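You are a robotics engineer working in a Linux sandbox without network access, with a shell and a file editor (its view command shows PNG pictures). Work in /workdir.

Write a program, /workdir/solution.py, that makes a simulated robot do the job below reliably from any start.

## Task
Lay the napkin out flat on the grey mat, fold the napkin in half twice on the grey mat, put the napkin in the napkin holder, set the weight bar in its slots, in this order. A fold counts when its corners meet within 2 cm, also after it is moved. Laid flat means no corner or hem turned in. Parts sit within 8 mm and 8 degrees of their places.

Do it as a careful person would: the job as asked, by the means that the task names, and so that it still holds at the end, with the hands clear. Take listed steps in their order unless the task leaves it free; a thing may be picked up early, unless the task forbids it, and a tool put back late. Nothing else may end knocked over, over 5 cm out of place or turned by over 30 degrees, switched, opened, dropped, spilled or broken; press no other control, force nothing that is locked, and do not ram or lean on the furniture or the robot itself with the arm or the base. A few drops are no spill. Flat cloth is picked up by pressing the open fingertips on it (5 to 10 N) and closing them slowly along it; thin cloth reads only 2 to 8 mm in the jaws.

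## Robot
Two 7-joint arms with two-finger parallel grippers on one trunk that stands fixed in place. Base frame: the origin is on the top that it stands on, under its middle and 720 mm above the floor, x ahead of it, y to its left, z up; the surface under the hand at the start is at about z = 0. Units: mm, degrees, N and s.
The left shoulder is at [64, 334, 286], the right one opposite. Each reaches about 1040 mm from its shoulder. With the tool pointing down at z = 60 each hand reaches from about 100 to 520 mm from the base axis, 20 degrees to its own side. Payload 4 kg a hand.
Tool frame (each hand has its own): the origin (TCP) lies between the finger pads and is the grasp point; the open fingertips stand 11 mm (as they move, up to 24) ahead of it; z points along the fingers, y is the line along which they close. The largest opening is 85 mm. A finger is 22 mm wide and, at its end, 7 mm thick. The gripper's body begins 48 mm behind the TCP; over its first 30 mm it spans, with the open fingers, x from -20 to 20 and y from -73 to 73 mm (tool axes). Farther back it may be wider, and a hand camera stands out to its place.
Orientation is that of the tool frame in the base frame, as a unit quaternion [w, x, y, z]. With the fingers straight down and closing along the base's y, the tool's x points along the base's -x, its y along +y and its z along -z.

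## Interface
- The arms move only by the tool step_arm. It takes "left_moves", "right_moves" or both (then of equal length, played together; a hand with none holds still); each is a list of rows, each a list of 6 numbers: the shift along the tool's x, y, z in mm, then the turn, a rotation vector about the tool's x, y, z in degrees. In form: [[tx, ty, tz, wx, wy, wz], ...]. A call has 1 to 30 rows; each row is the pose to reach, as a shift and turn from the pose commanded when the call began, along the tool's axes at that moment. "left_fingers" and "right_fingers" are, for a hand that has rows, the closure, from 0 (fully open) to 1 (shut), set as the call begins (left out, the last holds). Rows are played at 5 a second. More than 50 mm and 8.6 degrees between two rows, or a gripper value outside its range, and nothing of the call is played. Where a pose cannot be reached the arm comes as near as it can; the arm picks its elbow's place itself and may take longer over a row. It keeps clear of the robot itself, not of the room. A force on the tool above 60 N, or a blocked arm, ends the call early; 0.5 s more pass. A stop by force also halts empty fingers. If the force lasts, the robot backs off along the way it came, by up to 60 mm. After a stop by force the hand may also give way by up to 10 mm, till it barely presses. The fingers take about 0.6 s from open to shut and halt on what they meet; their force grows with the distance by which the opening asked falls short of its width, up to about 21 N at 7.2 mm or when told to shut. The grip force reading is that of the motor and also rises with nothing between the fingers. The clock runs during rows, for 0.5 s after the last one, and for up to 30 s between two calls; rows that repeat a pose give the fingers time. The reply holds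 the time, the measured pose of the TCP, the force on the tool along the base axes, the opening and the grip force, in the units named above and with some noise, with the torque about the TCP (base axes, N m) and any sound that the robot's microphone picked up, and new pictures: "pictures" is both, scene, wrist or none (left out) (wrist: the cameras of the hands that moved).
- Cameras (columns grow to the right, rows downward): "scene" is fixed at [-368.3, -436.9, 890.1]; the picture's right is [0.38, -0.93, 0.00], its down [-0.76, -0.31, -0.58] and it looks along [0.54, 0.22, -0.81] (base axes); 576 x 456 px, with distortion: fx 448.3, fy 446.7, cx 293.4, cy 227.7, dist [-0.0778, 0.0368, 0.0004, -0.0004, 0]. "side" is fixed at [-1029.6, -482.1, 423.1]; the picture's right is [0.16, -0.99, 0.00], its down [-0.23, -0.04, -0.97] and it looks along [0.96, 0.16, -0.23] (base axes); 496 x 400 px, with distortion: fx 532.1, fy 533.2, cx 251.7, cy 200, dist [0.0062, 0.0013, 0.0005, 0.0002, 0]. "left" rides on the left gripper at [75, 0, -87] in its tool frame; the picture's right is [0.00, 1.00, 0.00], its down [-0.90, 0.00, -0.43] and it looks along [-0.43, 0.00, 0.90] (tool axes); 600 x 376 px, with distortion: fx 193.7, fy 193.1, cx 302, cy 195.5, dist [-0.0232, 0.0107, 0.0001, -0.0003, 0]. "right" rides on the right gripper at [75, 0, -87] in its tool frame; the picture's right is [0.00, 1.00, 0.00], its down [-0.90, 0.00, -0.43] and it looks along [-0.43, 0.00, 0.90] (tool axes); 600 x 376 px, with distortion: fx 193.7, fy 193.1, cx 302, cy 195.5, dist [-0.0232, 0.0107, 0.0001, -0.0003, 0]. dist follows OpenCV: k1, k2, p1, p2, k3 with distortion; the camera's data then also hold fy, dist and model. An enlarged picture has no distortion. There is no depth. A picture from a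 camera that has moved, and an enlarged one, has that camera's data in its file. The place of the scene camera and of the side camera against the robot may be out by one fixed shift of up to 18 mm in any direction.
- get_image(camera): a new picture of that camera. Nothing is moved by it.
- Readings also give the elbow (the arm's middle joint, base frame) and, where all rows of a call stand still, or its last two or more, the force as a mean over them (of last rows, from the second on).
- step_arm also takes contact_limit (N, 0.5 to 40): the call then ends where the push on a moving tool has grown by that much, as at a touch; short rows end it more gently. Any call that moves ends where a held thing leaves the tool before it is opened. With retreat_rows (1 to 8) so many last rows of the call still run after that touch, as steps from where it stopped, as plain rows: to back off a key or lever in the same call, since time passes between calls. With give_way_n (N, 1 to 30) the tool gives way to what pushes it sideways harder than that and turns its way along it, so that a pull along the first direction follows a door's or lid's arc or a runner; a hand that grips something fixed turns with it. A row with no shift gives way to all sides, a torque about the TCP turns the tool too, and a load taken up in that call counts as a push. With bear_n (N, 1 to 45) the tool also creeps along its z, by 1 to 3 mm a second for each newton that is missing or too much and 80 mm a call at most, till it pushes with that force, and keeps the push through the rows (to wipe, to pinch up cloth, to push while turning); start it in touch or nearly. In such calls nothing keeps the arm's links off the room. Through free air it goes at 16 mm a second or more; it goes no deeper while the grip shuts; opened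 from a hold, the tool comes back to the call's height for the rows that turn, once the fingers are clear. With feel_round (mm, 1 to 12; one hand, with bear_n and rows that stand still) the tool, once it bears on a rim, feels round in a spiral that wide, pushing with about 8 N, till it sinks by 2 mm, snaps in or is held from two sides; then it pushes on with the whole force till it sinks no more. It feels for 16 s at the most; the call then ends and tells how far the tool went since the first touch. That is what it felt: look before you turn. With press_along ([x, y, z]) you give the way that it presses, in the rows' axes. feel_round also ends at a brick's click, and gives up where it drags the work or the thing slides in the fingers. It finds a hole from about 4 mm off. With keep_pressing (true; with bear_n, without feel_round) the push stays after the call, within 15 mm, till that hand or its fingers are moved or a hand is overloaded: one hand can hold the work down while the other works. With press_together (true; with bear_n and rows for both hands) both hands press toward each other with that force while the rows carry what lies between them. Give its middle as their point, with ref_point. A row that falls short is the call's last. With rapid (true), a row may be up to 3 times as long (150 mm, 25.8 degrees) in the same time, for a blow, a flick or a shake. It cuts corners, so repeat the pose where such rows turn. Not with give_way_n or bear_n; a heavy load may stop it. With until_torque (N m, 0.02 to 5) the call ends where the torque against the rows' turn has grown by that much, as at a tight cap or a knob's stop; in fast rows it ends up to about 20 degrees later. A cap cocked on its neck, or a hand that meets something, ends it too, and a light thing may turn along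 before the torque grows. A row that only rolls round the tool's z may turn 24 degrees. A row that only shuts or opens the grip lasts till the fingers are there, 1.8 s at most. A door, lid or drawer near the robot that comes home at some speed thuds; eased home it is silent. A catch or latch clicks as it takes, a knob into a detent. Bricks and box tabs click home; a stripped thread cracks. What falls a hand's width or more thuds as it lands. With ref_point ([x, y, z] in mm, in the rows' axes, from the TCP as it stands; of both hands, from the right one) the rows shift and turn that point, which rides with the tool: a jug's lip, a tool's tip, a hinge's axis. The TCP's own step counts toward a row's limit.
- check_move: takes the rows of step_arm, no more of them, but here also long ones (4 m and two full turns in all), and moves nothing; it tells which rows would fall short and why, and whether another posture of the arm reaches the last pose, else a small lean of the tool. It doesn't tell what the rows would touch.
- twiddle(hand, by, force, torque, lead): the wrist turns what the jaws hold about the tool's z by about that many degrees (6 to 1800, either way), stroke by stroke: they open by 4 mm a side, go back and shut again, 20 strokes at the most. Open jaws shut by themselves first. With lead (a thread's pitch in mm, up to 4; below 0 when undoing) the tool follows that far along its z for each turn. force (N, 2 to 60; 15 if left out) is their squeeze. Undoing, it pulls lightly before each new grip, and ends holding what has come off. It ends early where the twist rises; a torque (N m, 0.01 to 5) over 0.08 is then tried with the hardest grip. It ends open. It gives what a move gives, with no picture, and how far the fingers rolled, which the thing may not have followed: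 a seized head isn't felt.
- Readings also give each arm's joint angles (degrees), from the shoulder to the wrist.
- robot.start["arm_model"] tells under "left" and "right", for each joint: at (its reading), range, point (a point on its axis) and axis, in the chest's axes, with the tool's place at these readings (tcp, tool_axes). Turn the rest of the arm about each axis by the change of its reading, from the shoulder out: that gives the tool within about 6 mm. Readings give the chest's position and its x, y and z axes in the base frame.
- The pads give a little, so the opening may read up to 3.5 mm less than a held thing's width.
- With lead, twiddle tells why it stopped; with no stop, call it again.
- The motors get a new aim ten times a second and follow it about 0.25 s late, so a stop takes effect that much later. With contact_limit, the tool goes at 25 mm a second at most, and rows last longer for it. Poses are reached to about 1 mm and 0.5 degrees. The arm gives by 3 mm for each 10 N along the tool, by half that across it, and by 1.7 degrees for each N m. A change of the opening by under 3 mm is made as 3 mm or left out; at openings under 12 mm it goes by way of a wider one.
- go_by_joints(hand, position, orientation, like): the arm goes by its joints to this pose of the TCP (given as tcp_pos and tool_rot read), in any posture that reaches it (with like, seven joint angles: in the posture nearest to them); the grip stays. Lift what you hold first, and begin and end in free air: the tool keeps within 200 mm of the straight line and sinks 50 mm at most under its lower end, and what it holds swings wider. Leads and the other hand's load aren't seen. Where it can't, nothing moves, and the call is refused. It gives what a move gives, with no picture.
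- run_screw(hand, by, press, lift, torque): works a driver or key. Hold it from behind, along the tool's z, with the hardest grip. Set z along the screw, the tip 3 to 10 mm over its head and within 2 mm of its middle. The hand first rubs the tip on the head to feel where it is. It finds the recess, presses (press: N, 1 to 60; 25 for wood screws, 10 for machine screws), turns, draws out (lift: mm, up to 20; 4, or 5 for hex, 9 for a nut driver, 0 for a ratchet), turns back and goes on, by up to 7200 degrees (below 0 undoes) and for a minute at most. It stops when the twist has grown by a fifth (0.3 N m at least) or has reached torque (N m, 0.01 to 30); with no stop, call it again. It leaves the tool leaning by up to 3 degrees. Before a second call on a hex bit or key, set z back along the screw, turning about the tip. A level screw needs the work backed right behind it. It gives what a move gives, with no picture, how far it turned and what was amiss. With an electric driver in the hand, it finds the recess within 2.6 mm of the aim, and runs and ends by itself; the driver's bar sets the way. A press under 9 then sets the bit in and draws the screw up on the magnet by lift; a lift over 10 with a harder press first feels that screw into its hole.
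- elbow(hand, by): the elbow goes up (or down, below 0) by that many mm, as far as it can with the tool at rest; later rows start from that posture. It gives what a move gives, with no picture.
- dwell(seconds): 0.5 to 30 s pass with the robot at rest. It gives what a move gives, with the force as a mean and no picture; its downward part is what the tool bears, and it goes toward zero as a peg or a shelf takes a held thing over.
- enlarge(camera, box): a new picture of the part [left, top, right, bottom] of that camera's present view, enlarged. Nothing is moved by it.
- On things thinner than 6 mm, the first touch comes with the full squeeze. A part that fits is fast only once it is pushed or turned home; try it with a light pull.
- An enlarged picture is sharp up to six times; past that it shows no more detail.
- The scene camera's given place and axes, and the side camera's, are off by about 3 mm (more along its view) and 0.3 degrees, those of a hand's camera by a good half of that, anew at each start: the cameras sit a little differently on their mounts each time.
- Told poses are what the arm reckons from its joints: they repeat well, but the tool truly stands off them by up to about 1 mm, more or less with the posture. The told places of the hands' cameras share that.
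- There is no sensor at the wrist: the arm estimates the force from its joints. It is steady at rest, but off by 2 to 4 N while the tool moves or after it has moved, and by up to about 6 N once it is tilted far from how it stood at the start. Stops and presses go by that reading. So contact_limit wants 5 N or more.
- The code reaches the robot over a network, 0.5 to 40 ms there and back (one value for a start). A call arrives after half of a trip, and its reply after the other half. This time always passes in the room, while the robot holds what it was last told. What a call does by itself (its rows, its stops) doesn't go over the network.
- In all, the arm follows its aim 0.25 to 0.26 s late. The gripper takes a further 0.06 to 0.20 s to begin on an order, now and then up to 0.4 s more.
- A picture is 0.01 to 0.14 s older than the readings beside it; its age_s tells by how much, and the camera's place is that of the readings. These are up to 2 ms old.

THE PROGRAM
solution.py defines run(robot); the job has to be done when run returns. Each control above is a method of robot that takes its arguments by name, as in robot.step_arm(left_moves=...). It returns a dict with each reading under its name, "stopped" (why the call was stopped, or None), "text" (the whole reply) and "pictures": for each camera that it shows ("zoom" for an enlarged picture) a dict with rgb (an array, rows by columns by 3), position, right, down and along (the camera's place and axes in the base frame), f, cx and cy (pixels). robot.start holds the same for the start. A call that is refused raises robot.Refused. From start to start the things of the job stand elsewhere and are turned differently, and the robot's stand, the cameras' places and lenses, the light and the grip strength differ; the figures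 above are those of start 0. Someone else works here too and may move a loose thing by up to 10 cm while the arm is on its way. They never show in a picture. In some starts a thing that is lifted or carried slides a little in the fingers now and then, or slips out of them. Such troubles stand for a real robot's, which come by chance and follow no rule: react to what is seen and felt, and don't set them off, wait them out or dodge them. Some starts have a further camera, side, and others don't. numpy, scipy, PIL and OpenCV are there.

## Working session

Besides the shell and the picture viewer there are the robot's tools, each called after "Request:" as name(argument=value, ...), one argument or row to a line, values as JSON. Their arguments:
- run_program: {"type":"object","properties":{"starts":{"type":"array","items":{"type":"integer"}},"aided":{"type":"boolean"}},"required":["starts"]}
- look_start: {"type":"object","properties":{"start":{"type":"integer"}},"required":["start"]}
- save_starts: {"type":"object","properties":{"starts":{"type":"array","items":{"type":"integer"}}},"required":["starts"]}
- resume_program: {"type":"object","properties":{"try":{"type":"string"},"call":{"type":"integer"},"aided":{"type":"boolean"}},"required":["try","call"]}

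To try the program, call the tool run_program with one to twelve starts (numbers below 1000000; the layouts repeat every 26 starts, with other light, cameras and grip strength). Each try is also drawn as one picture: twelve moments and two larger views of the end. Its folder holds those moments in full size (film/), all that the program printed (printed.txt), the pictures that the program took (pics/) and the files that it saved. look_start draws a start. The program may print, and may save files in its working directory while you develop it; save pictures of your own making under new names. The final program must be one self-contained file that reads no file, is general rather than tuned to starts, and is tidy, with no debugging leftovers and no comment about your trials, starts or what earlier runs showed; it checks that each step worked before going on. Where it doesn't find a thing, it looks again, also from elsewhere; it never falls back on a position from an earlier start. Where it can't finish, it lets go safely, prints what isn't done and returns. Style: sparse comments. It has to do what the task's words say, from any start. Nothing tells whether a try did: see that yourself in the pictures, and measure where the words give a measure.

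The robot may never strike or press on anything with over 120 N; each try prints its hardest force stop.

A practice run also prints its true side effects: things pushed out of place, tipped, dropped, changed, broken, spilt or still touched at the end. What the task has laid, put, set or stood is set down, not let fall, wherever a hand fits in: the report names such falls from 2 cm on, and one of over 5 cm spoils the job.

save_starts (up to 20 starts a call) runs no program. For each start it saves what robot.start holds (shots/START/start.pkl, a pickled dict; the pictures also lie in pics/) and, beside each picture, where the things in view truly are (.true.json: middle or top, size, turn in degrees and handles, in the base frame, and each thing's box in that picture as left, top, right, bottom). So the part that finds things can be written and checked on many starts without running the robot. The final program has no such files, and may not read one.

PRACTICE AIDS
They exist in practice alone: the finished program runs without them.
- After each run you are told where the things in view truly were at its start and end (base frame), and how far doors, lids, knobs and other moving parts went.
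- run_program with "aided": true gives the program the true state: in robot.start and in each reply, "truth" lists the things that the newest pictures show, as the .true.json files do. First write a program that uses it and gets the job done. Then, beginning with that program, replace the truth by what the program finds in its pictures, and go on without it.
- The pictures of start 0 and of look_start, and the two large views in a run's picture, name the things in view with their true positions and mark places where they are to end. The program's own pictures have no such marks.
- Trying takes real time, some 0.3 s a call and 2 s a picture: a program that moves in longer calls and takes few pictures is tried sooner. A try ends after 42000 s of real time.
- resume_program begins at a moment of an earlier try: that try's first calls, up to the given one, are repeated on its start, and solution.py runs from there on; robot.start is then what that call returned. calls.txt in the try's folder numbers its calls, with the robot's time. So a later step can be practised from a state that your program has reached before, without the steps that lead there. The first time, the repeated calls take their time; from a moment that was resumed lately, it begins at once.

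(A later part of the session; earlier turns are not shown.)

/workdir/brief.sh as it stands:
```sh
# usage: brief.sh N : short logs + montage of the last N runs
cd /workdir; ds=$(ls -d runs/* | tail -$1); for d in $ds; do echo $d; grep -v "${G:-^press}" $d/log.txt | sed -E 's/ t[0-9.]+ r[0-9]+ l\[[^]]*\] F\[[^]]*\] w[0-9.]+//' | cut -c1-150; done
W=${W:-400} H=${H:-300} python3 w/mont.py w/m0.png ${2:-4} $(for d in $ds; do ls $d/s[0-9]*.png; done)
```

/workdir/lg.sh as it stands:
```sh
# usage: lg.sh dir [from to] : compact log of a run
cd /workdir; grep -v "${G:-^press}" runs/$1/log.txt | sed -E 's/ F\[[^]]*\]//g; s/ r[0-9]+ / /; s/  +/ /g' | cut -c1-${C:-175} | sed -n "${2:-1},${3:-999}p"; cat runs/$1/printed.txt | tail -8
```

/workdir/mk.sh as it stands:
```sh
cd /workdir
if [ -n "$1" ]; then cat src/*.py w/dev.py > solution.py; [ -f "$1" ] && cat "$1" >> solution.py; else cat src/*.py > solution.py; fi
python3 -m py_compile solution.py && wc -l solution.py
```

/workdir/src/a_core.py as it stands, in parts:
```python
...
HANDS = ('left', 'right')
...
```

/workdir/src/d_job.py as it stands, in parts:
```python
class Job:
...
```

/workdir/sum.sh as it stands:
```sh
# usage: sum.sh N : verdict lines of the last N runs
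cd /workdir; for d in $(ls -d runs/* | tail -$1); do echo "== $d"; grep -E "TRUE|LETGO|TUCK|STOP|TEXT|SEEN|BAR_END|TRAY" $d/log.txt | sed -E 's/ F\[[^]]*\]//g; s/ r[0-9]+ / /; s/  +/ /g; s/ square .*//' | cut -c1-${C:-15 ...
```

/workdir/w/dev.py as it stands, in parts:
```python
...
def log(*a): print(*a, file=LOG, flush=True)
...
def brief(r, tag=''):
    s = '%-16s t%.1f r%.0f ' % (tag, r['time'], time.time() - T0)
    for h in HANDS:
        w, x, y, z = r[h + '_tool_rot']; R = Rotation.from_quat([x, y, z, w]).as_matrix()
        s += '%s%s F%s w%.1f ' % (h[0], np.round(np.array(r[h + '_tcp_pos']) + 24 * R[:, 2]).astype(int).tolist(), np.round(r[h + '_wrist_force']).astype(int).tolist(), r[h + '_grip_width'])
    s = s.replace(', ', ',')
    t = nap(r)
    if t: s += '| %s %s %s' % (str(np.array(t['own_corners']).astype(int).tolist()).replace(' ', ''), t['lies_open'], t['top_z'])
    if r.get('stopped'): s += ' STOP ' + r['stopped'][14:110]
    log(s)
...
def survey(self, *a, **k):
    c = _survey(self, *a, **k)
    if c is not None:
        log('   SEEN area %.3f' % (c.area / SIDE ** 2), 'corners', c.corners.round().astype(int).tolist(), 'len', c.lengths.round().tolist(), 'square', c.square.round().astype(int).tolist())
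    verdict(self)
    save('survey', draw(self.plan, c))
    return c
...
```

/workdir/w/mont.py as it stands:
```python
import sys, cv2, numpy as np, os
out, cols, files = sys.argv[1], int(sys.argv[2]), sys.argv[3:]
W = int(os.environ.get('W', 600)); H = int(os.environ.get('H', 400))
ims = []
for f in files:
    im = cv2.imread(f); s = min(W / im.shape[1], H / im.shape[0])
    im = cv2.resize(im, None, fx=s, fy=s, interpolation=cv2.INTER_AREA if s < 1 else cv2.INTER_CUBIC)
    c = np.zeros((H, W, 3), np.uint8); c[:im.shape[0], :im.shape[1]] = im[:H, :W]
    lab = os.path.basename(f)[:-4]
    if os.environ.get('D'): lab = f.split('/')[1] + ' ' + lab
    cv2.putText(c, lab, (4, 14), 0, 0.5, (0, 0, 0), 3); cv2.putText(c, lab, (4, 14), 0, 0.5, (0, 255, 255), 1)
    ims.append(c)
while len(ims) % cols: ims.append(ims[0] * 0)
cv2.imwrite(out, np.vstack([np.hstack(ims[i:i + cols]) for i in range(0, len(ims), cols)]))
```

```bash
cd /workdir; for d in $(ls -d runs/* | tail -6); do echo "== $d"; grep -E "TRUE|LETGO|SHEAR|STOP|TEXT" $d/log.txt | sed -E 's/ F\[[^]]*\]//g; s/ r[0-9]+ / /; s/  +/ /g; s/ square .*//' | cut -c1-170 | tail -n +3; done
```

```text
== runs/115_start1
 TRUE folds 0 open 1.0 top 6.0 mid [335.0, -98.0, 1.0] d03 375 d12 372 spread 535.3 [[143,96,1],[146,-282,1],[518,-286,1],[518,90,3]]
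 SHEAR 6.5 sides [378, 372, 376, 375]
 SHEAR -8.0 sides [372, 367, 378, 373]
 TRUE folds 0 open 0.97 top 5.0 mid [345.0, -90.0, 1.0] d03 373 d12 367 spread 532.5 [[158,97,1],[155,-275,1],[522,-276,1],[531,102,4]]
 TRUE folds 0 open 0.98 top 5.0 mid [240.0, -99.0, 1.0] d03 373 d12 372 spread 532.8 [[57,94,1],[41,-276,1],[413,-289,1],[430,88,4]]
 TRUE folds 1 open 0.5 top 17.0 mid [313.0, -113.0, 2.0] d03 8 d12 7 spread 382.1 [[404,76,1],[405,-301,1],[403,-294,2],[398,81,1]]
 TEXT left hand out of reach, approached as far as the arm can: row 8 (row 8: the arm would meet the other arm; short by 17.0 mm and 2.0 degrees)
 LETGO an arm could not reach its place
 TRUE folds 1 open 0.5 top 17.0 mid [313.0, -113.0, 2.0] d03 8 d12 7 spread 382.1 [[404,76,1],[405,-301,1],[403,-294,2],[398,81,1]]
 TEXT left hand out of reach, approached as far as the arm can: row 8 (row 8: the arm would meet the other arm; short by 11.0 mm and 2.0 degrees)
 TRUE folds 2 open 0.27 top 24.0 mid [310.0, -30.0, 4.0] d03 6 d12 4 spread 15.7 [[404,60,1],[392,59,11],[396,60,10],[399,64,1]]
== runs/115_start2
 TRUE folds 0 open 1.0 top 12.0 mid [337.0, -100.0, 1.0] d03 375 d12 366 spread 528.2 [[143,85,1],[155,-278,1],[521,-284,1],[518,92,2]]
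 TRUE folds 0 open 0.98 top 12.0 mid [464.0, -36.0, 1.0] d03 375 d12 370 spread 528.9 [[273,153,1],[278,-214,1],[648,-220,1],[648,153,3]]
 SHEAR 5.5 sides [367, 370, 373, 375]
 SHEAR -6.0 sides [364, 367, 378, 373]
 TRUE folds 0 open 0.98 top 8.0 mid [474.0, -29.0, 1.0] d03 373 d12 367 spread 528.2 [[286,155,1],[285,-209,1],[652,-214,1],[659,164,3]]
 TRUE folds 0 open 0.97 top 8.0 mid [240.0, -96.0, 1.0] d03 371 d12 372 spread 528.6 [[59,96,1],[43,-270,1],[415,-284,1],[430,90,3]]
 TRUE folds 1 open 0.51 top 15.0 mid [316.0, -108.0, 2.0] d03 10 d12 8 spread 376.1 [[408,79,1],[408,-292,5],[401,-289,3],[399,84,1]]
 TEXT left hand out of reach, approached as far as the arm can: row 8 (row 8: the arm would meet the other arm; short by 13.0 mm and 2.0 degrees)
 LETGO an arm could not reach its place
 TRUE folds 1 open 0.51 top 15.0 mid [316.0, -108.0, 2.0] d03 10 d12 8 spread 376.1 [[408,79,1],[408,-292,5],[401,-289,3],[399,84,1]]
 TEXT left hand out of reach, approached as far as the arm can: row 8 (row 8: the arm would meet the other arm; short by 8.0 mm and 1.0 degrees)
 LETGO a corner of the napkin is not where it was expected
survey:17 t124.0 l[296,9,307] w85.2 r[409,-507,227] w85.2 | [[408,79,1],[408,-292,5],[401,-289,3],[399,84,1]] 0.51 15.0 STOP 15 (left hand): the arm was blocked; the comm
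 LETGO an arm was stopped: stopped in row 15 (left hand): the arm was blocked; the commanded pose is now the measured one
== runs/115_start3
 TRUE folds 0 open 1.0 top 6.0 mid [334.0, -92.0, 1.0] d03 376 d12 368 spread 532.0 [[146,105,1],[142,-273,1],[510,-283,1],[522,93,1]]
 SHEAR 3.1 sides [378, 368, 376, 376]
 SHEAR -6.4 sides [376, 367, 376, 374]
 TRUE folds 0 open 0.99 top 5.0 mid [345.0, -85.0, 1.0] d03 374 d12 367 spread 532.5 [[159,108,1],[152,-268,1],[519,-272,1],[533,104,2]]
 TRUE folds 0 open 0.98 top 5.0 mid [242.0, -91.0, 1.0] d03 373 d12 372 spread 533.2 [[54,99,1],[47,-273,1],[419,-277,1],[427,101,2]]
 TRUE folds 1 open 0.5 top 17.0 mid [320.0, -107.0, 2.0] d03 7 d12 13 spread 380.1 [[409,83,1],[409,-296,3],[413,-284,3],[402,84,1]]
 TRUE folds 2 open 0.26 top 34.0 mid [308.0, -31.0, 5.0] d03 8 d12 11 spread 38.9 [[399,65,1],[375,55,16],[364,57,16],[391,65,2]]
== runs/115_start4
 TRUE folds 0 open 1.0 top 6.0 mid [336.0, -94.0, 1.0] d03 375 d12 373 spread 533.9 [[146,100,1],[145,-277,1],[518,-283,1],[521,92,2]]
 SHEAR 5.0 sides [377, 373, 375, 375]
 SHEAR -9.0 sides [376, 371, 374, 369]
 TRUE folds 0 open 0.97 top 5.0 mid [343.0, -91.0, 1.0] d03 369 d12 371 spread 533.2 [[159,100,1],[150,-276,1],[521,-274,1],[528,100,4]]
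 TRUE folds 0 open 0.98 top 6.0 mid [239.0, -96.0, 1.0] d03 370 d12 373 spread 533.9 [[56,94,1],[43,-277,1],[416,-281,1],[426,95,4]]
 TRUE folds 1 open 0.5 top 16.0 mid [314.0, -112.0, 2.0] d03 6 d12 7 spread 379.1 [[404,77,1],[409,-299,1],[405,-293,2],[399,80,1]]
 TEXT left hand out of reach, approached as far as the arm can: row 8 (row 8: the arm would meet the other arm; short by 11.0 mm and 2.0 degrees)
 LETGO an arm could not reach its place
 TRUE folds 1 open 0.5 top 16.0 mid [314.0, -112.0, 2.0] d03 6 d12 7 spread 379.1 [[404,77,1],[409,-299,1],[405,-293,2],[399,80,1]]
survey:17 t139.7 l[255,69,173] w85.2 r[416,-270,172] w85.2 | [[406,58,1],[393,53,12],[395,58,12],[401,61,1]] 0.25 27.0 STOP 11 (left hand): the arm was blocked (forearm o
 LETGO an arm was stopped: stopped in row 11 (left hand): the arm was blocked (forearm on something outside); the commanded pose is now the measured one
survey:9 t141.3 l[249,67,177] w85.2 r[415,-278,174] w85.2 | [[406,58,1],[393,53,12],[395,58,12],[401,61,1]] 0.25 27.0 STOP 2 (left hand): the arm was blocked (forearm on 
 LETGO an arm was stopped: stopped in row 2 (left hand): the arm was blocked (forearm on something outside); the commanded pose is now the measured one
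== runs/115_start5
 TRUE folds 0 open 1.0 top 11.0 mid [331.0, -99.0, 1.0] d03 366 d12 371 spread 534.7 [[143,98,1],[142,-279,1],[513,-288,1],[509,88,2]]
 SHEAR 11.1 sides [377, 371, 376, 366]
 SHEAR -7.0 sides [377, 371, 375, 369]
 TRUE folds 0 open 0.98 top 5.0 mid [337.0, -92.0, 1.0] d03 369 d12 371 spread 532.5 [[152,100,1],[145,-277,1],[516,-275,1],[521,100,3]]
 TRUE folds 0 open 0.98 top 5.0 mid [240.0, -92.0, 1.0] d03 374 d12 373 spread 533.3 [[56,99,1],[43,-270,1],[416,-280,1],[430,97,3]]
 TRUE folds 1 open 0.51 top 16.0 mid [319.0, -108.0, 2.0] d03 11 d12 11 spread 384.1 [[408,81,1],[408,-297,2],[412,-287,1],[399,87,2]]
 TEXT left hand out of reach, approached as far as the arm can: row 8 (row 8: the arm would meet the other arm; short by 5.0 mm and 1.0 degrees)
 LETGO a corner of the napkin is not where it was expected
 TRUE folds 1 open 0.51 top 16.0 mid [319.0, -108.0, 2.0] d03 11 d12 11 spread 384.1 [[408,81,1],[408,-297,2],[412,-287,1],[399,87,2]]
 LETGO a corner of the napkin is not where it was expected
 TRUE folds 1 open 0.51 top 16.0 mid [319.0, -108.0, 2.0] d03 11 d12 11 spread 384.1 [[408,81,1],[408,-297,2],[412,-287,1],[399,87,2]]
 LETGO a corner of the napkin is not where it was expected
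== runs/115_start6
 TRUE folds 0 open 1.0 top 6.0 mid [332.0, -93.0, 1.0] d03 374 d12 375 spread 534.7 [[145,104,1],[139,-273,1],[514,-283,1],[519,93,2]]
 SHEAR 5.0 sides [377, 375, 376, 374]
 SHEAR -4.4 sides [377, 371, 378, 373]
 TRUE folds 0 open 0.98 top 5.0 mid [343.0, -85.0, 1.0] d03 373 d12 371 spread 533.2 [[158,111,1],[148,-266,1],[519,-273,1],[531,105,3]]
 TRUE folds 0 open 0.98 top 6.0 mid [239.0, -90.0, 1.0] d03 373 d12 375 spread 533.9 [[52,100,1],[43,-272,1],[418,-277,1],[425,101,3]]
 TRUE folds 1 open 0.51 top 16.0 mid [316.0, -106.0, 2.0] d03 10 d12 10 spread 385.0 [[406,83,1],[405,-295,2],[410,-286,1],[399,90,1]]
 TEXT left hand out of reach, approached as far as the arm can: row 8 (row 8: the arm would meet the other arm; short by 7.0 mm and 1.0 degrees)
 TRUE folds 2 open 0.27 top 39.0 mid [308.0, -41.0, 5.0] d03 4 d12 212 spread 226.0 [[401,68,1],[272,-115,32],[398,53,6],[398,70,1]]
```

```bash
cd /workdir && for s in 3 6; do sh lg.sh 115_start$s | awk '/TRUE folds 1/{p=1} p' | cut -c1-150; done; ls runs/115_start3 runs/115_start5
```

```text
 TRUE folds 1 open 0.5 top 17.0 mid [320.0, -107.0, 2.0] d03 7 d12 13 spread 380.1 [[409,83,1],[409,-296,3],[413,-284,3],[402,84,1]]
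second_fold:7 t94.8 l[298,0,130] w85.2 r[429,-331,130] w84.8 | [[409,83,1],[409,-296,3],[413,-284,3],[402,84,1]] 0.5 17.0
hover:8 t97.7 l[240,-298,63] w38.0 r[407,-281,62] w48.0 | [[409,83,1],[409,-296,3],[413,-284,3],[402,84,1]] 0.5 17.0
 CORNER [ 231. -312.] ([233.8, -301.4], 7, 95)
 CORNER [ 414. -299.] ([414.9, -294.5], 94, -180)
pinch:1 t103.4 l[240,-289,2] w2.0 r[408,-275,2] w1.6 | [[399,64,1],[393,-277,30],[396,-277,26],[391,63,2]] 0.47 30.0
plough:3 t105.3 l[238,-278,34] w2.0 r[407,-266,39] w1.6 | [[399,64,1],[392,-267,67],[396,-266,64],[391,63,2]] 0.45 67.0
second_fold:3 t106.5 l[238,-232,95] w2.0 r[406,-221,96] w1.6 | [[399,64,1],[392,-222,124],[395,-221,120],[391,63,2]] 0.39 124.0
second_fold:8 t108.6 l[236,-63,116] w2.0 r[406,-51,113] w1.6 | [[399,64,1],[391,-51,142],[394,-50,138],[391,63,2]] 0.27 142.0
 EDGE [248. 56.] 90 [247.7 51.8]
 EDGE [248. 32.] -180 [213.1 31.5]
 EDGE [391. 69.] 90 [391. 66.5]
 EDGE [391. 46.] 0 [402.7 46.6]
second_fold:6 t110.4 l[224,-1,30] w2.0 r[394,14,30] w1.6 | [[399,64,1],[379,14,58],[382,14,54],[391,63,2]] 0.26 58.0
second_fold:1 t111.8 l[224,-1,29] w60.8 r[394,14,30] w60.0 | [[399,64,1],[377,46,36],[373,40,33],[391,64,2]] 0.25 45.0
rise:1 t112.5 l[224,-1,50] w60.8 r[394,13,51] w60.0 | [[399,64,1],[376,47,36],[373,39,33],[391,64,2]] 0.25 45.0
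one_finger:1 t113.7 l[226,10,44] w20.4 r[391,24,45] w20.0 | [[399,64,1],[376,47,36],[373,40,33],[391,64,2]] 0.25 45.0
one_finger:1 t116.7 l[226,17,2] w36.8 r[390,32,3] w36.0 | [[399,64,1],[375,54,15],[364,56,15],[391,64,2]] 0.26 34.0
one_finger:1 t118.0 l[226,24,1] w48.0 r[390,38,2] w48.0 | [[399,65,1],[375,55,16],[364,57,15],[391,65,2]] 0.26 33.0
one_finger:1 t119.2 l[227,31,-2] w62.0 r[391,46,-1] w62.0 | [[399,65,1],[375,55,16],[364,57,15],[391,65,2]] 0.26 33.0
rise:2 t120.8 l[226,31,75] w62.0 r[391,46,74] w62.0 | [[399,65,1],[375,55,16],[364,57,16],[391,65,2]] 0.26 34.0
survey:17 t124.9 l[331,131,388] w84.8 r[401,-520,252] w85.2 | [[399,65,1],[375,55,16],[364,57,16],[391,65,2]] 0.26 34.0
 SEEN area 0.247 corners [[216, 49], [222, -126], [408, -118], [396, 64]] len [176.0, 186.0, 182.0, 181.0] square [[214, 51], [218, -130], [413, -125]
 TRUE folds 2 open 0.26 top 34.0 mid [308.0, -31.0, 5.0] d03 8 d12 11 spread 38.9 [[399,65,1],[375,55,16],[364,57,16],[391,65,2]]
 TRUE folds 1 open 0.51 top 16.0 mid [316.0, -106.0, 2.0] d03 10 d12 10 spread 385.0 [[406,83,1],[405,-295,2],[410,-286,1],[399,90,1]]
second_fold:7 t98.4 l[299,0,129] w84.7 r[432,-331,130] w84.7 | [[406,83,1],[405,-295,2],[410,-286,1],[399,90,1]] 0.51 16.0
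hover:8 t100.7 l[236,-296,63] w38.4 r[403,-279,62] w47.9 | [[406,83,1],[405,-295,2],[410,-286,1],[399,90,1]] 0.51 16.0
 TEXT left hand out of reach, approached as far as the arm can: row 8 (row 8: the arm would meet the other arm; short by 7.0 mm and 1.0 degrees)
 CORNER [ 227. -316.] ([228.4, -301.0], 5, 94)
 CORNER [ 410. -297.] ([409.5, -292.3], 90, -174)
pinch:1 t105.9 l[236,-288,1] w2.4 r[401,-274,2] w11.2 | [[401,68,1],[400,-279,2],[408,-279,20],[393,74,1]] 0.48 28.0
pinch:1 t107.2 l[236,-288,1] w2.4 r[401,-274,2] w24.1 | [[401,68,1],[399,-285,2],[409,-283,22],[393,74,1]] 0.49 28.0
pinch:1 t108.5 l[236,-288,1] w2.4 r[401,-274,2] w10.9 | [[401,67,1],[398,-279,1],[407,-279,23],[393,73,1]] 0.48 28.0
pinch:1 t109.6 l[236,-288,1] w2.4 r[401,-274,2] w31.6 | [[401,67,1],[398,-290,1],[408,-286,24],[393,73,1]] 0.49 28.0
pinch:1 t110.7 l[236,-288,1] w2.4 r[401,-274,2] w9.9 | [[402,67,1],[396,-280,1],[407,-279,24],[396,71,1]] 0.49 29.0
pinch:1 t111.8 l[236,-288,1] w2.4 r[401,-274,2] w40.1 | [[402,67,1],[397,-295,1],[408,-294,22],[396,71,1]] 0.49 28.0
pinch:1 t113.7 l[236,-288,1] w2.4 r[401,-274,2] w9.5 | [[402,66,1],[396,-280,1],[405,-279,25],[398,69,1]] 0.48 29.0
plough:3 t114.8 l[235,-277,34] w2.4 r[400,-265,38] w9.5 | [[402,66,1],[392,-308,1],[404,-268,61],[398,69,1]] 0.49 61.0
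second_fold:3 t115.9 l[233,-232,95] w2.4 r[399,-219,95] w9.5 | [[402,66,1],[330,-289,1],[403,-223,118],[398,68,1]] 0.43 122.0
second_fold:8 t118.2 l[233,-62,115] w2.4 r[396,-50,114] w9.5 | [[402,66,1],[261,-153,13],[400,-54,138],[398,68,1]] 0.28 142.0
 EDGE [242. 56.] 91 [242.3 54. ]
 EDGE [243. 34.] -179 [215.2 33.7]
 EDGE [385. 70.] 91 [384.5 71. ]
 EDGE [385. 51.] 1 [401.5 51.2]
second_fold:6 t119.9 l[228,2,30] w2.4 r[393,19,30] w9.5 | [[402,66,1],[268,-120,36],[397,16,54],[398,68,1]] 0.26 56.0
second_fold:1 t121.2 l[228,1,30] w59.8 r[392,19,30] w60.5 | [[402,66,1],[270,-119,34],[398,51,11],[400,69,1]] 0.26 40.0
rise:1 t121.9 l[228,2,50] w59.8 r[393,19,50] w60.5 | [[402,66,1],[270,-119,34],[398,51,11],[400,69,1]] 0.26 40.0
one_finger:1 t123.2 l[231,11,45] w20.1 r[389,30,44] w20.4 | [[402,66,1],[270,-119,34],[398,51,11],[400,69,1]] 0.26 40.0
one_finger:1 t126.2 l[230,21,2] w36.4 r[390,37,2] w36.4 | [[402,66,1],[271,-112,33],[398,49,12],[400,69,1]] 0.26 39.0
one_finger:1 t127.4 l[230,26,1] w49.0 r[389,43,1] w49.0 | [[401,67,1],[272,-114,33],[397,50,11],[398,69,1]] 0.26 39.0
one_finger:1 t128.6 l[229,34,-2] w61.9 r[390,50,-2] w61.9 | [[401,68,1],[272,-113,33],[398,52,10],[398,70,1]] 0.27 39.0
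rise:2 t129.5 l[230,35,74] w61.9 r[390,50,76] w61.5 | [[401,68,1],[272,-115,32],[398,53,6],[398,70,1]] 0.27 39.0
survey:17 t134.1 l[329,130,387] w84.7 r[401,-519,250] w85.3 | [[401,68,1],[272,-115,32],[398,53,6],[398,70,1]] 0.27 39.0
 SEEN area 0.253 corners [[220, 48], [233, -132], [412, -126], [398, 66]] len [181.0, 179.0, 192.0, 179.0] square [[217, 52], [224, -134], [415, -137]
 TRUE folds 2 open 0.27 top 39.0 mid [308.0, -41.0, 5.0] d03 4 d12 212 spread 226.0 [[401,68,1],[272,-115,32],[398,53,6],[398,70,1]]
runs/115_start3:
calls.txt
film
film.png
log.txt
pics
printed.txt
s01_survey.png
s02_survey.png
s03_corner.png
s04_corner.png
s05_survey.png
s06_survey.png
s07_survey.png
s08_corner.png
s09_corner.png
s10_corner.png
s11_corner.png
s12_corner.png
s13_corner.png
s14_left.png
s15_right.png
s16_survey.png
s17_corner.png
s18_corner.png
s19_survey.png
solution.py

runs/115_start5:
calls.txt
film
film.png
log.txt
pics
printed.txt
s01_survey.png
s02_survey.png
s03_corner.png
s04_corner.png
s05_survey.png
s06_survey.png
s07_survey.png
s08_corner.png
s09_corner.png
s10_corner.png
s11_corner.png
s12_corner.png
s13_corner.png
s14_left.png
s15_right.png
s16_survey.png
s17_corner.png
s18_letgo.png
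s19_survey.png
s20_corner.png
s21_letgo.png
s22_survey.png
s23_corner.png
s24_letgo.png
solution.py
```

```bash
cd /workdir && W=300 H=300 python3 w/mont.py w/m0.png 5 runs/115_start3/s1[4-9]*.png runs/115_start5/s1[4-7]*.png runs/115_start6/s1[4-9]*.png runs/115_start2/s2[0-4]*.png
```

```text
(no output)
```

View /workdir/w/m0.png

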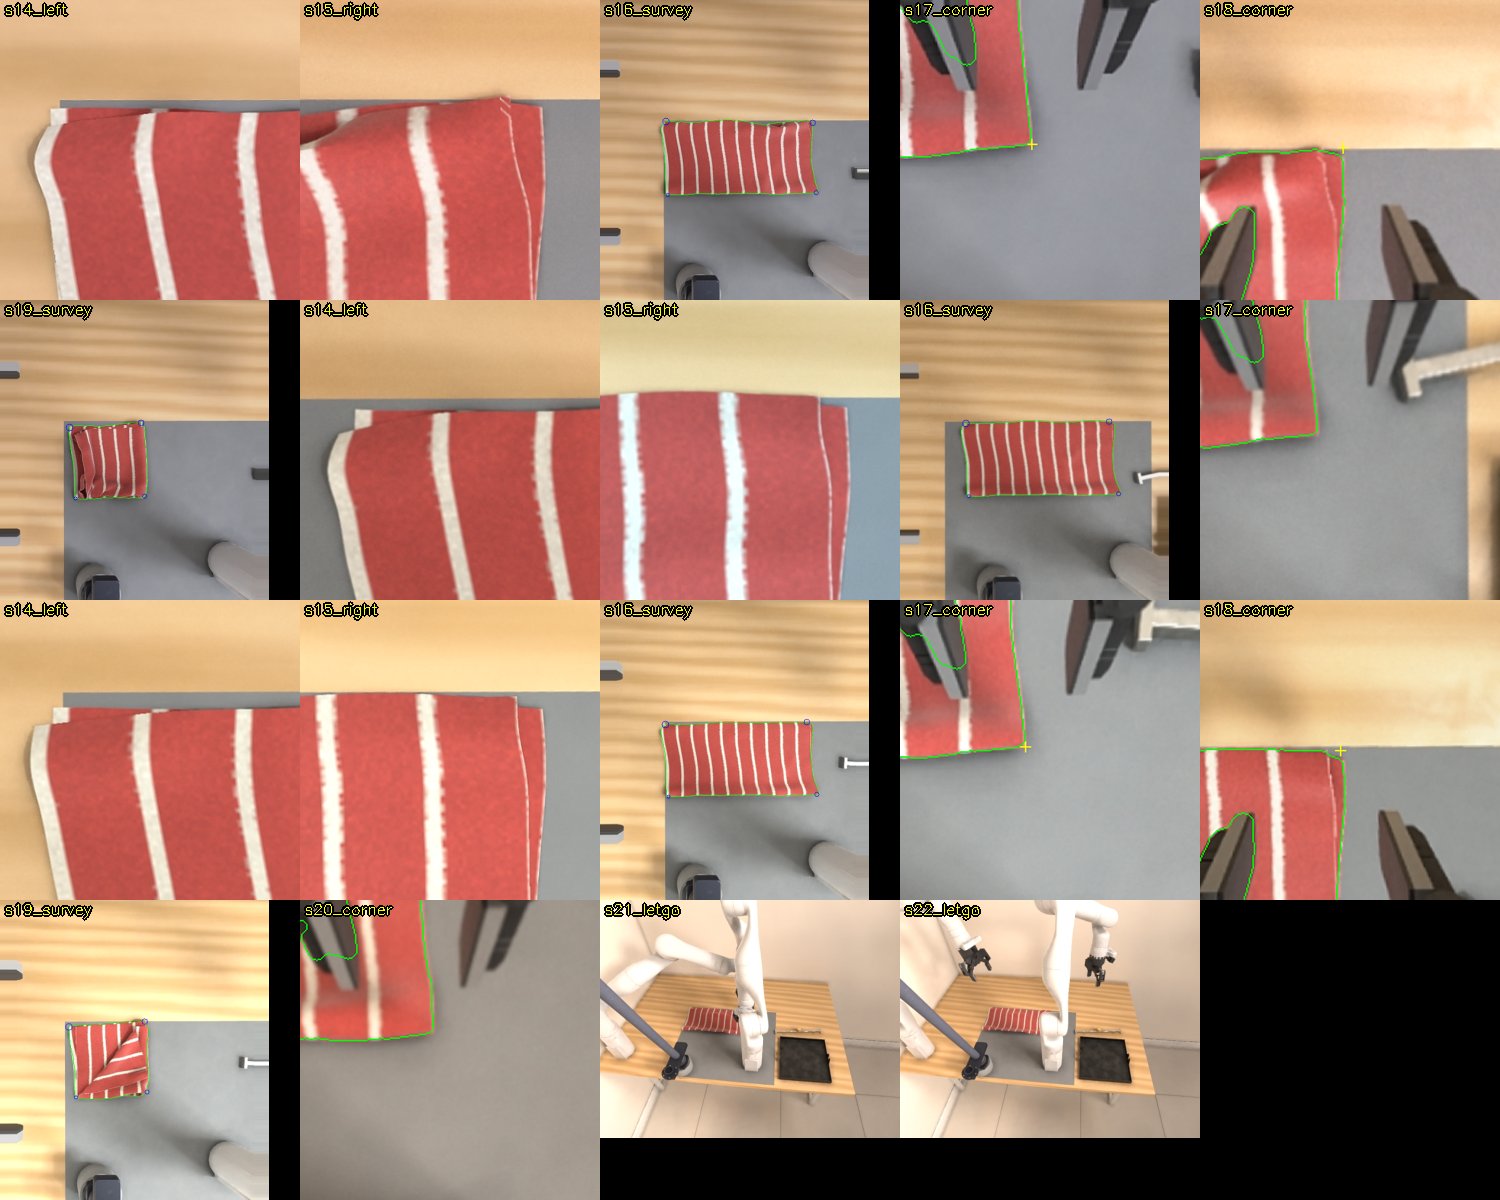

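```bash
cd /workdir && for s in 1 4; do sh lg.sh 115_start$s | awk '/LETGO/{p=1} p' | grep -E "TRUE|CORNER|pinch|plough|second_fold:[16] |rise:2|hover" | cut -c1-150; done; W=400 H=400 python3 w/mont.py w/m0.png 4 $(ls runs/115_start1/s*survey* | tail -2) $(ls runs/115_start1/s*corner* | tail -2) $(ls runs/115_start4/s*letgo* | tail -2) $(ls runs/115_start4/s*corner* | tail -2)
```

```text
 TRUE folds 1 open 0.5 top 17.0 mid [313.0, -113.0, 2.0] d03 8 d12 7 spread 382.1 [[404,76,1],[405,-301,1],[403,-294,2],[398,81,1]]
hover:8 t113.4 l[228,-285,66] w37.4 r[399,-280,63] w48.2 | [[404,76,1],[405,-301,1],[403,-294,2],[398,81,1]] 0.5 17.0
 CORNER [ 218. -309.] ([221.5, -304.3], 6, 90)
 CORNER [ 406. -298.] ([403.3, -300.5], 88, -180)
pinch:1 t118.2 l[230,-292,2] w2.2 r[397,-282,2] w2.9 | [[402,60,1],[401,-285,0],[401,-283,4],[395,64,1]] 0.47 19.0
plough:3 t119.5 l[228,-280,36] w2.2 r[396,-272,38] w2.5 | [[402,60,1],[392,-281,31],[400,-272,41],[395,64,1]] 0.45 55.0
second_fold:6 t125.4 l[222,4,30] w2.2 r[390,12,29] w2.5 | [[402,60,1],[386,3,22],[394,12,31],[395,64,1]] 0.26 47.0
second_fold:1 t126.7 l[222,4,30] w60.1 r[390,12,30] w60.8 | [[402,60,1],[385,51,18],[392,55,17],[396,64,1]] 0.25 37.0
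rise:2 t138.3 l[224,35,75] w62.3 r[386,44,75] w62.3 | [[404,60,1],[392,59,11],[396,60,10],[399,64,1]] 0.27 24.0
 TRUE folds 2 open 0.27 top 24.0 mid [310.0, -30.0, 4.0] d03 6 d12 4 spread 15.7 [[404,60,1],[392,59,11],[396,60,10],[399,64,1]]
 TRUE folds 1 open 0.5 top 16.0 mid [314.0, -112.0, 2.0] d03 6 d12 7 spread 379.1 [[404,77,1],[409,-299,1],[405,-293,2],[399,80,1]]
hover:8 t113.4 l[226,-294,63] w38.0 r[398,-280,62] w48.4 | [[404,77,1],[409,-299,1],[405,-293,2],[399,80,1]] 0.5 16.0
 CORNER [ 219. -306.] ([219.8, -303.7], 0, 87)
 CORNER [ 406. -298.] ([408.6, -299.4], 88, -180)
pinch:1 t119.5 l[228,-291,1] w2.4 r[403,-281,1] w4.0 | [[404,59,1],[403,-283,1],[402,-283,5],[399,62,1]] 0.47 22.0
plough:3 t120.8 l[227,-281,36] w2.4 r[401,-271,38] w3.6 | [[404,59,1],[401,-272,37],[400,-273,42],[399,62,1]] 0.46 56.0
second_fold:6 t125.9 l[222,3,30] w2.4 r[396,14,30] w3.6 | [[404,59,1],[396,14,29],[395,13,34],[398,62,1]] 0.25 49.0
second_fold:1 t127.0 l[221,2,30] w60.0 r[396,15,30] w60.4 | [[404,59,1],[393,44,21],[394,56,15],[399,62,1]] 0.25 32.0
rise:2 t137.1 l[224,33,75] w62.0 r[392,46,75] w62.0 | [[406,58,1],[393,53,12],[395,58,12],[401,61,1]] 0.25 27.0
```

View /workdir/w/m0.png

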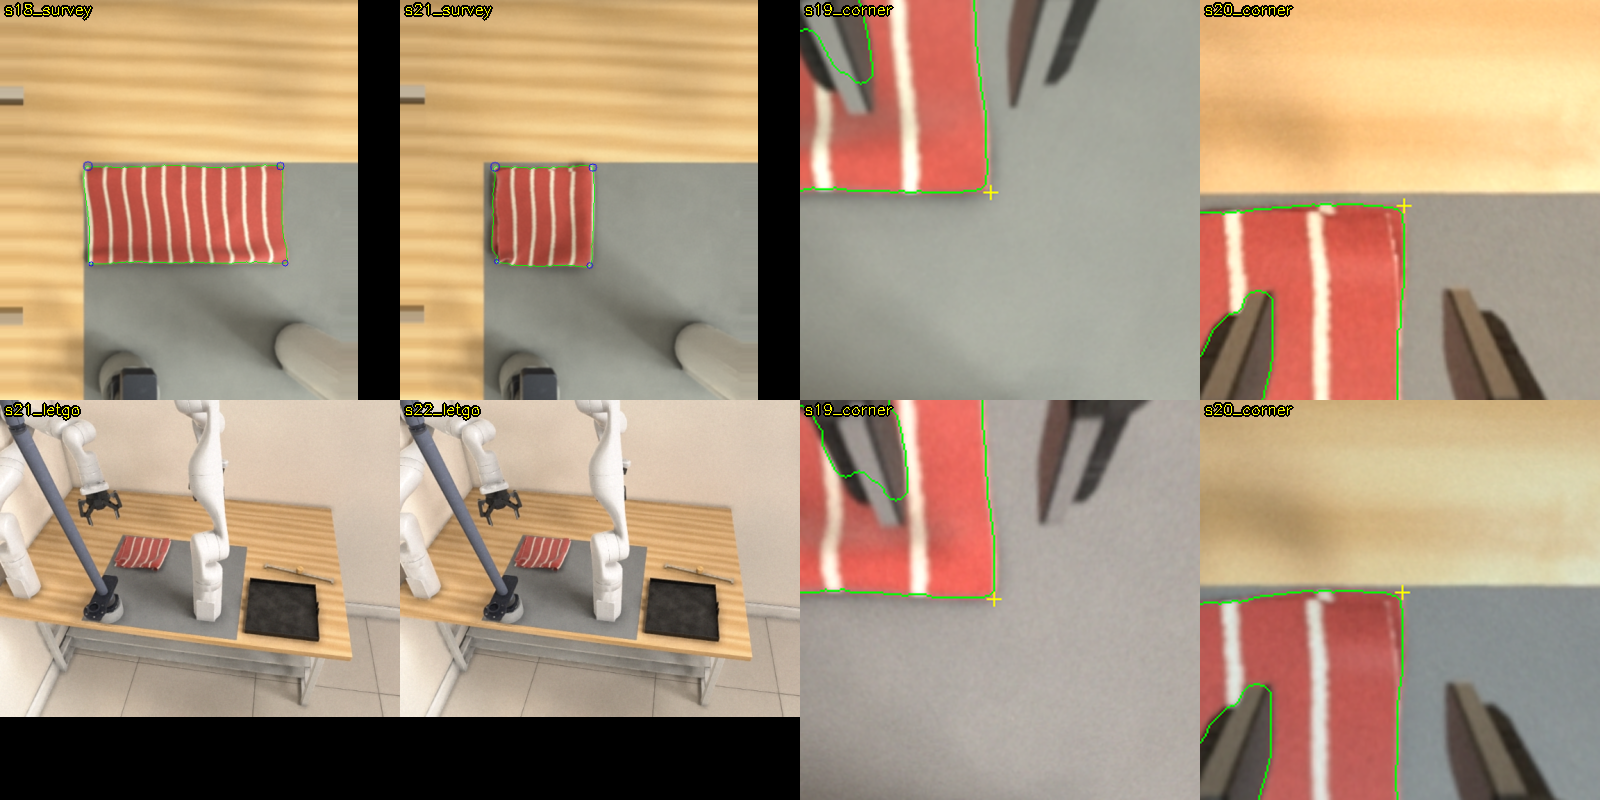

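```bash
cd /workdir
sed -i "s/    s = s.replace(', ', ',')/    s = s.replace(', ', ',')\n    if ELB: s += 'E%s%s ' % tuple(str(np.round(r[h + '_elbow']).astype(int).tolist()).replace(' ', '') for h in HANDS)/; s/^PT = 0/PT = 0; ELB = False/" w/dev.py
cat > w/e2.py <<'E'
ELB = True
def run(robot):
    job = Job(robot); h = job.hands
    def J(tag): brief(h.now, tag); log('    J', h.now['left_joint angles'], h.now['right_joint angles'])
    J('start')
    for hand in HANDS:
        h.now = robot.elbow(hand=hand, by=300); J('elbow ' + hand); log(h.now['text'][:200].replace('\n', '|'))
    job.survey(); J('survey')
    for hand in HANDS:
        h.now = robot.elbow(hand=hand, by=300); J('elbow ' + hand)
E
sh mk.sh w/e2.py; grep -n "" runs/115_start4/calls.txt | tail -8
```

```text
967 solution.py
81:81 136.2 s step_arm
82:82 137.1 s step_arm
83:83 139.7 s step_arm
84:84 139.7 s get_image
85:85 140.5 s step_arm
86:86 141.3 s step_arm
87:87 141.3 s get_image
88:88 142.1 s step_arm
```

Request:
resume_program(
  try="115_start4",
  call=82,
  aided=true,
)

```text
start 4: the program ran to its end; ended at 150 s after 6 calls; force stops 0; side effects: none; picture: runs/116_start4/film.png
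truly, at the start (base frame, mm): napkin middle [215.0, -120.0, 10.0], its own corners [[74.0, 35.0, 1.0], [73.0, -244.0, 1.0], [212.0, -250.0, 13.0], [299.0, 17.0, 2.0]], 57% lying open; grey mat top [182.0, -180.0, 0.0], turned -90.0 degrees; napkin holder top [100.0, -580.0, 4.0], turned -90.0 degrees; weight bar middle [283.0, -641.0, 17.0], turned 79.0 degrees; napkin holder middle [100.0, -580.0, 21.0], turned -90.0 degrees
truly, at the end (base frame, mm): napkin middle [313.0, -34.0, 4.0], its own corners [[406.0, 58.0, 1.0], [393.0, 53.0, 12.0], [395.0, 58.0, 12.0], [401.0, 61.0, 1.0]], 25% lying open; grey mat top [182.0, -180.0, 0.0], turned -90.0 degrees; napkin holder top [100.0, -580.0, 4.0], turned -90.0 degrees; weight bar middle [283.0, -641.0, 17.0], turned 79.0 degrees; napkin holder middle [100.0, -580.0, 21.0], turned -90.0 degrees
```

```bash
cd /workdir; d=$(ls -d runs/* | tail -1); sed -E 's/ F\[[^]]*\]//g; s/ r[0-9]+ / /; s/  +/ /g; s/\| \[\[.*//' $d/log.txt | cut -c1-220; cat $d/printed.txt | tail
```

```text
start t137.1 l[224,34,75] w62.0 r[392,46,75] w62.0 E[441,251,448][213,-118,616] 
 J [13.5, 68.2, -93.4, 121.0, 68.9, 82.5, 46.1] [55.4, 38.2, 12.2, 94.0, -11.7, 47.8, -37.7]
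elbow left t140.2 l[224,34,75] w62.0 r[392,47,74] w62.0 E[206,211,662][213,-117,615] 
 J [40.9, 26.9, -27.2, 121.8, 21.2, 36.8, 96.7] [55.4, 38.4, 12.2, 93.8, -11.7, 47.9, -37.7]
time: 140.2|left_tcp_pos: [223.8, 33.4, 98.5]|left_tool_rot: [0.001, -0.002, 1.0, 0.01]|left_wrist_force: [-0.5, -1.3, -0.8]|left_torque: [0.31, -0.12, -0.12]|left_grip_width: 62.0|left_finger_force: 
elbow right t141.1 l[224,34,75] w62.0 r[392,47,74] w62.0 E[206,211,662][213,-117,615] 
 J [40.9, 27.0, -27.3, 121.8, 21.3, 36.8, 96.7] [55.4, 38.3, 12.2, 93.8, -11.7, 47.9, -37.7]
time: 141.1|left_tcp_pos: [223.8, 33.2, 98.5]|left_tool_rot: [0.001, -0.002, 1.0, 0.01]|left_wrist_force: [-0.6, -1.3, -0.8]|left_torque: [0.29, -0.12, -0.13]|left_grip_width: 62.0|left_finger_force: 
survey:17 t145.8 l[331,131,388] w85.2 r[402,-519,252] w85.2 E[24,332,705][180,-323,689] 
 LOCATE MAT z0 score 0.44 [ 180.7 -180.5] -0.25
 SEEN area 0.252 corners [[226, 54], [216, -124], [402, -126], [404, 56]] len [177.0, 186.0, 183.0, 179.0] square [[226, 61], [218, -129], [408, -130], [404, 58]]
 TRUE folds 0 open 0.25 top 27.0 mid [313.0, -34.0, 4.0] d03 6 d12 5 spread 17.7 [[406,58,1],[393,53,12],[395,58,12],[401,61,1]]
survey t145.8 l[331,131,388] w85.2 r[402,-519,252] w85.2 E[24,332,705][180,-323,689] 
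 J [-5.1, -4.6, -15.1, 97.2, -26.0, 83.6, 82.1] [6.7, 16.0, 46.4, 98.3, -12.0, 71.2, -47.4]
elbow left t148.4 l[331,131,388] w85.2 r[402,-519,252] w85.2 E[24,332,705][181,-323,689] 
 J [-5.1, -4.6, -15.1, 97.2, -26.0, 83.6, 82.2] [6.6, 16.0, 46.4, 98.3, -12.0, 71.2, -47.3]
elbow right t150.0 l[331,131,388] w85.2 r[402,-519,252] w85.2 E[24,332,705][159,-354,694] 
 J [-5.1, -4.6, -15.1, 97.2, -26.0, 83.6, 82.2] [-10.4, 13.6, 23.6, 97.8, -5.6, 70.0, -54.6]
```

```bash
cd /workdir && for s in 1 2 3 4 5 6; do echo "== $s"; G='^xx' sh lg.sh 115_start$s | awk '/HEMS/{exit} {a[NR]=$0} END{for(i=1;i<=NR;i++) if (a[i] ~ /^first_fold/) {k[++n]=i}; for(j=n-3;j<=n-1;j+=1) if (j!=n-1) print a[k[j]]; for(i=k[n];i<=NR;i++) if (a[i] ~ /^rise/) print a[i]}' | sed -E 's/ t[0-9.]+ / /' | cut -c1-140; done
```

```text
== 1
first_fold:2 l[361,77,39] w2.2 r[362,-283,39] w2.2 | [[404,76,7],[402,-300,10],[362,-292,39],[361,79,39]] 0.49 54.0
first_fold:1 l[362,77,39] w50.4 r[362,-283,39] w50.4 | [[404,76,1],[405,-300,1],[403,-293,2],[397,80,1]] 0.5 17.0
rise:2 l[381,75,73] w0.0 r[382,-280,73] w0.0 | [[404,76,1],[405,-301,1],[403,-294,2],[398,81,1]] 0.5 17.0
== 2
first_fold:2 l[361,79,39] w2.0 r[365,-280,39] w1.6 | [[407,79,6],[406,-290,9],[366,-286,39],[361,83,39]] 0.49 54.0
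first_fold:1 l[361,79,39] w50.4 r[365,-280,39] w50.4 | [[408,79,1],[406,-290,9],[391,-287,2],[397,84,2]] 0.5 18.0
rise:2 l[381,75,72] w0.0 r[386,-277,73] w0.0 | [[408,79,1],[408,-292,5],[401,-289,3],[399,84,1]] 0.51 15.0
== 3
first_fold:2 l[367,78,40] w2.0 r[367,-282,39] w1.6 | [[408,83,4],[408,-296,6],[367,-289,39],[367,82,39]] 0.48 50.0
first_fold:1 l[366,79,39] w50.4 r[367,-282,39] w50.4 | [[409,83,1],[409,-296,3],[409,-285,4],[401,84,2]] 0.5 17.0
rise:2 l[386,76,71] w0.0 r[388,-279,72] w0.0 | [[409,83,1],[409,-296,3],[413,-284,3],[402,84,1]] 0.5 17.0
== 4
first_fold:2 l[361,75,39] w2.0 r[366,-285,39] w2.0 | [[403,77,6],[407,-299,8],[367,-292,39],[362,79,39]] 0.49 54.0
first_fold:1 l[360,75,39] w50.0 r[366,-285,39] w50.4 | [[404,77,1],[409,-299,1],[405,-293,2],[396,80,1]] 0.5 16.0
rise:2 l[381,72,71] w0.0 r[385,-282,72] w0.0 | [[404,77,1],[409,-299,1],[405,-293,2],[399,80,1]] 0.5 16.0
== 5
first_fold:2 l[366,78,39] w2.1 r[367,-280,39] w1.5 | [[407,81,8],[406,-296,8],[367,-286,39],[366,82,38]] 0.47 53.0
first_fold:1 l[366,79,39] w50.4 r[367,-280,39] w50.4 | [[408,81,1],[408,-297,2],[412,-287,1],[397,86,4]] 0.51 16.0
rise:2 l[386,77,72] w0.0 r[387,-276,74] w0.0 | [[408,81,1],[408,-297,2],[412,-287,1],[399,87,2]] 0.51 16.0
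== 6
first_fold:2 l[363,79,38] w2.0 r[364,-279,38] w2.0 | [[404,83,9],[404,-295,8],[365,-284,38],[364,88,38]] 0.49 53.0
first_fold:1 l[363,79,39] w50.3 r[365,-278,39] w50.0 | [[406,83,1],[406,-295,2],[410,-286,1],[398,89,1]] 0.51 16.0
rise:2 l[384,76,72] w0.0 r[384,-276,74] w0.0 | [[406,83,1],[405,-295,2],[410,-286,1],[399,90,1]] 0.51 16.0
```

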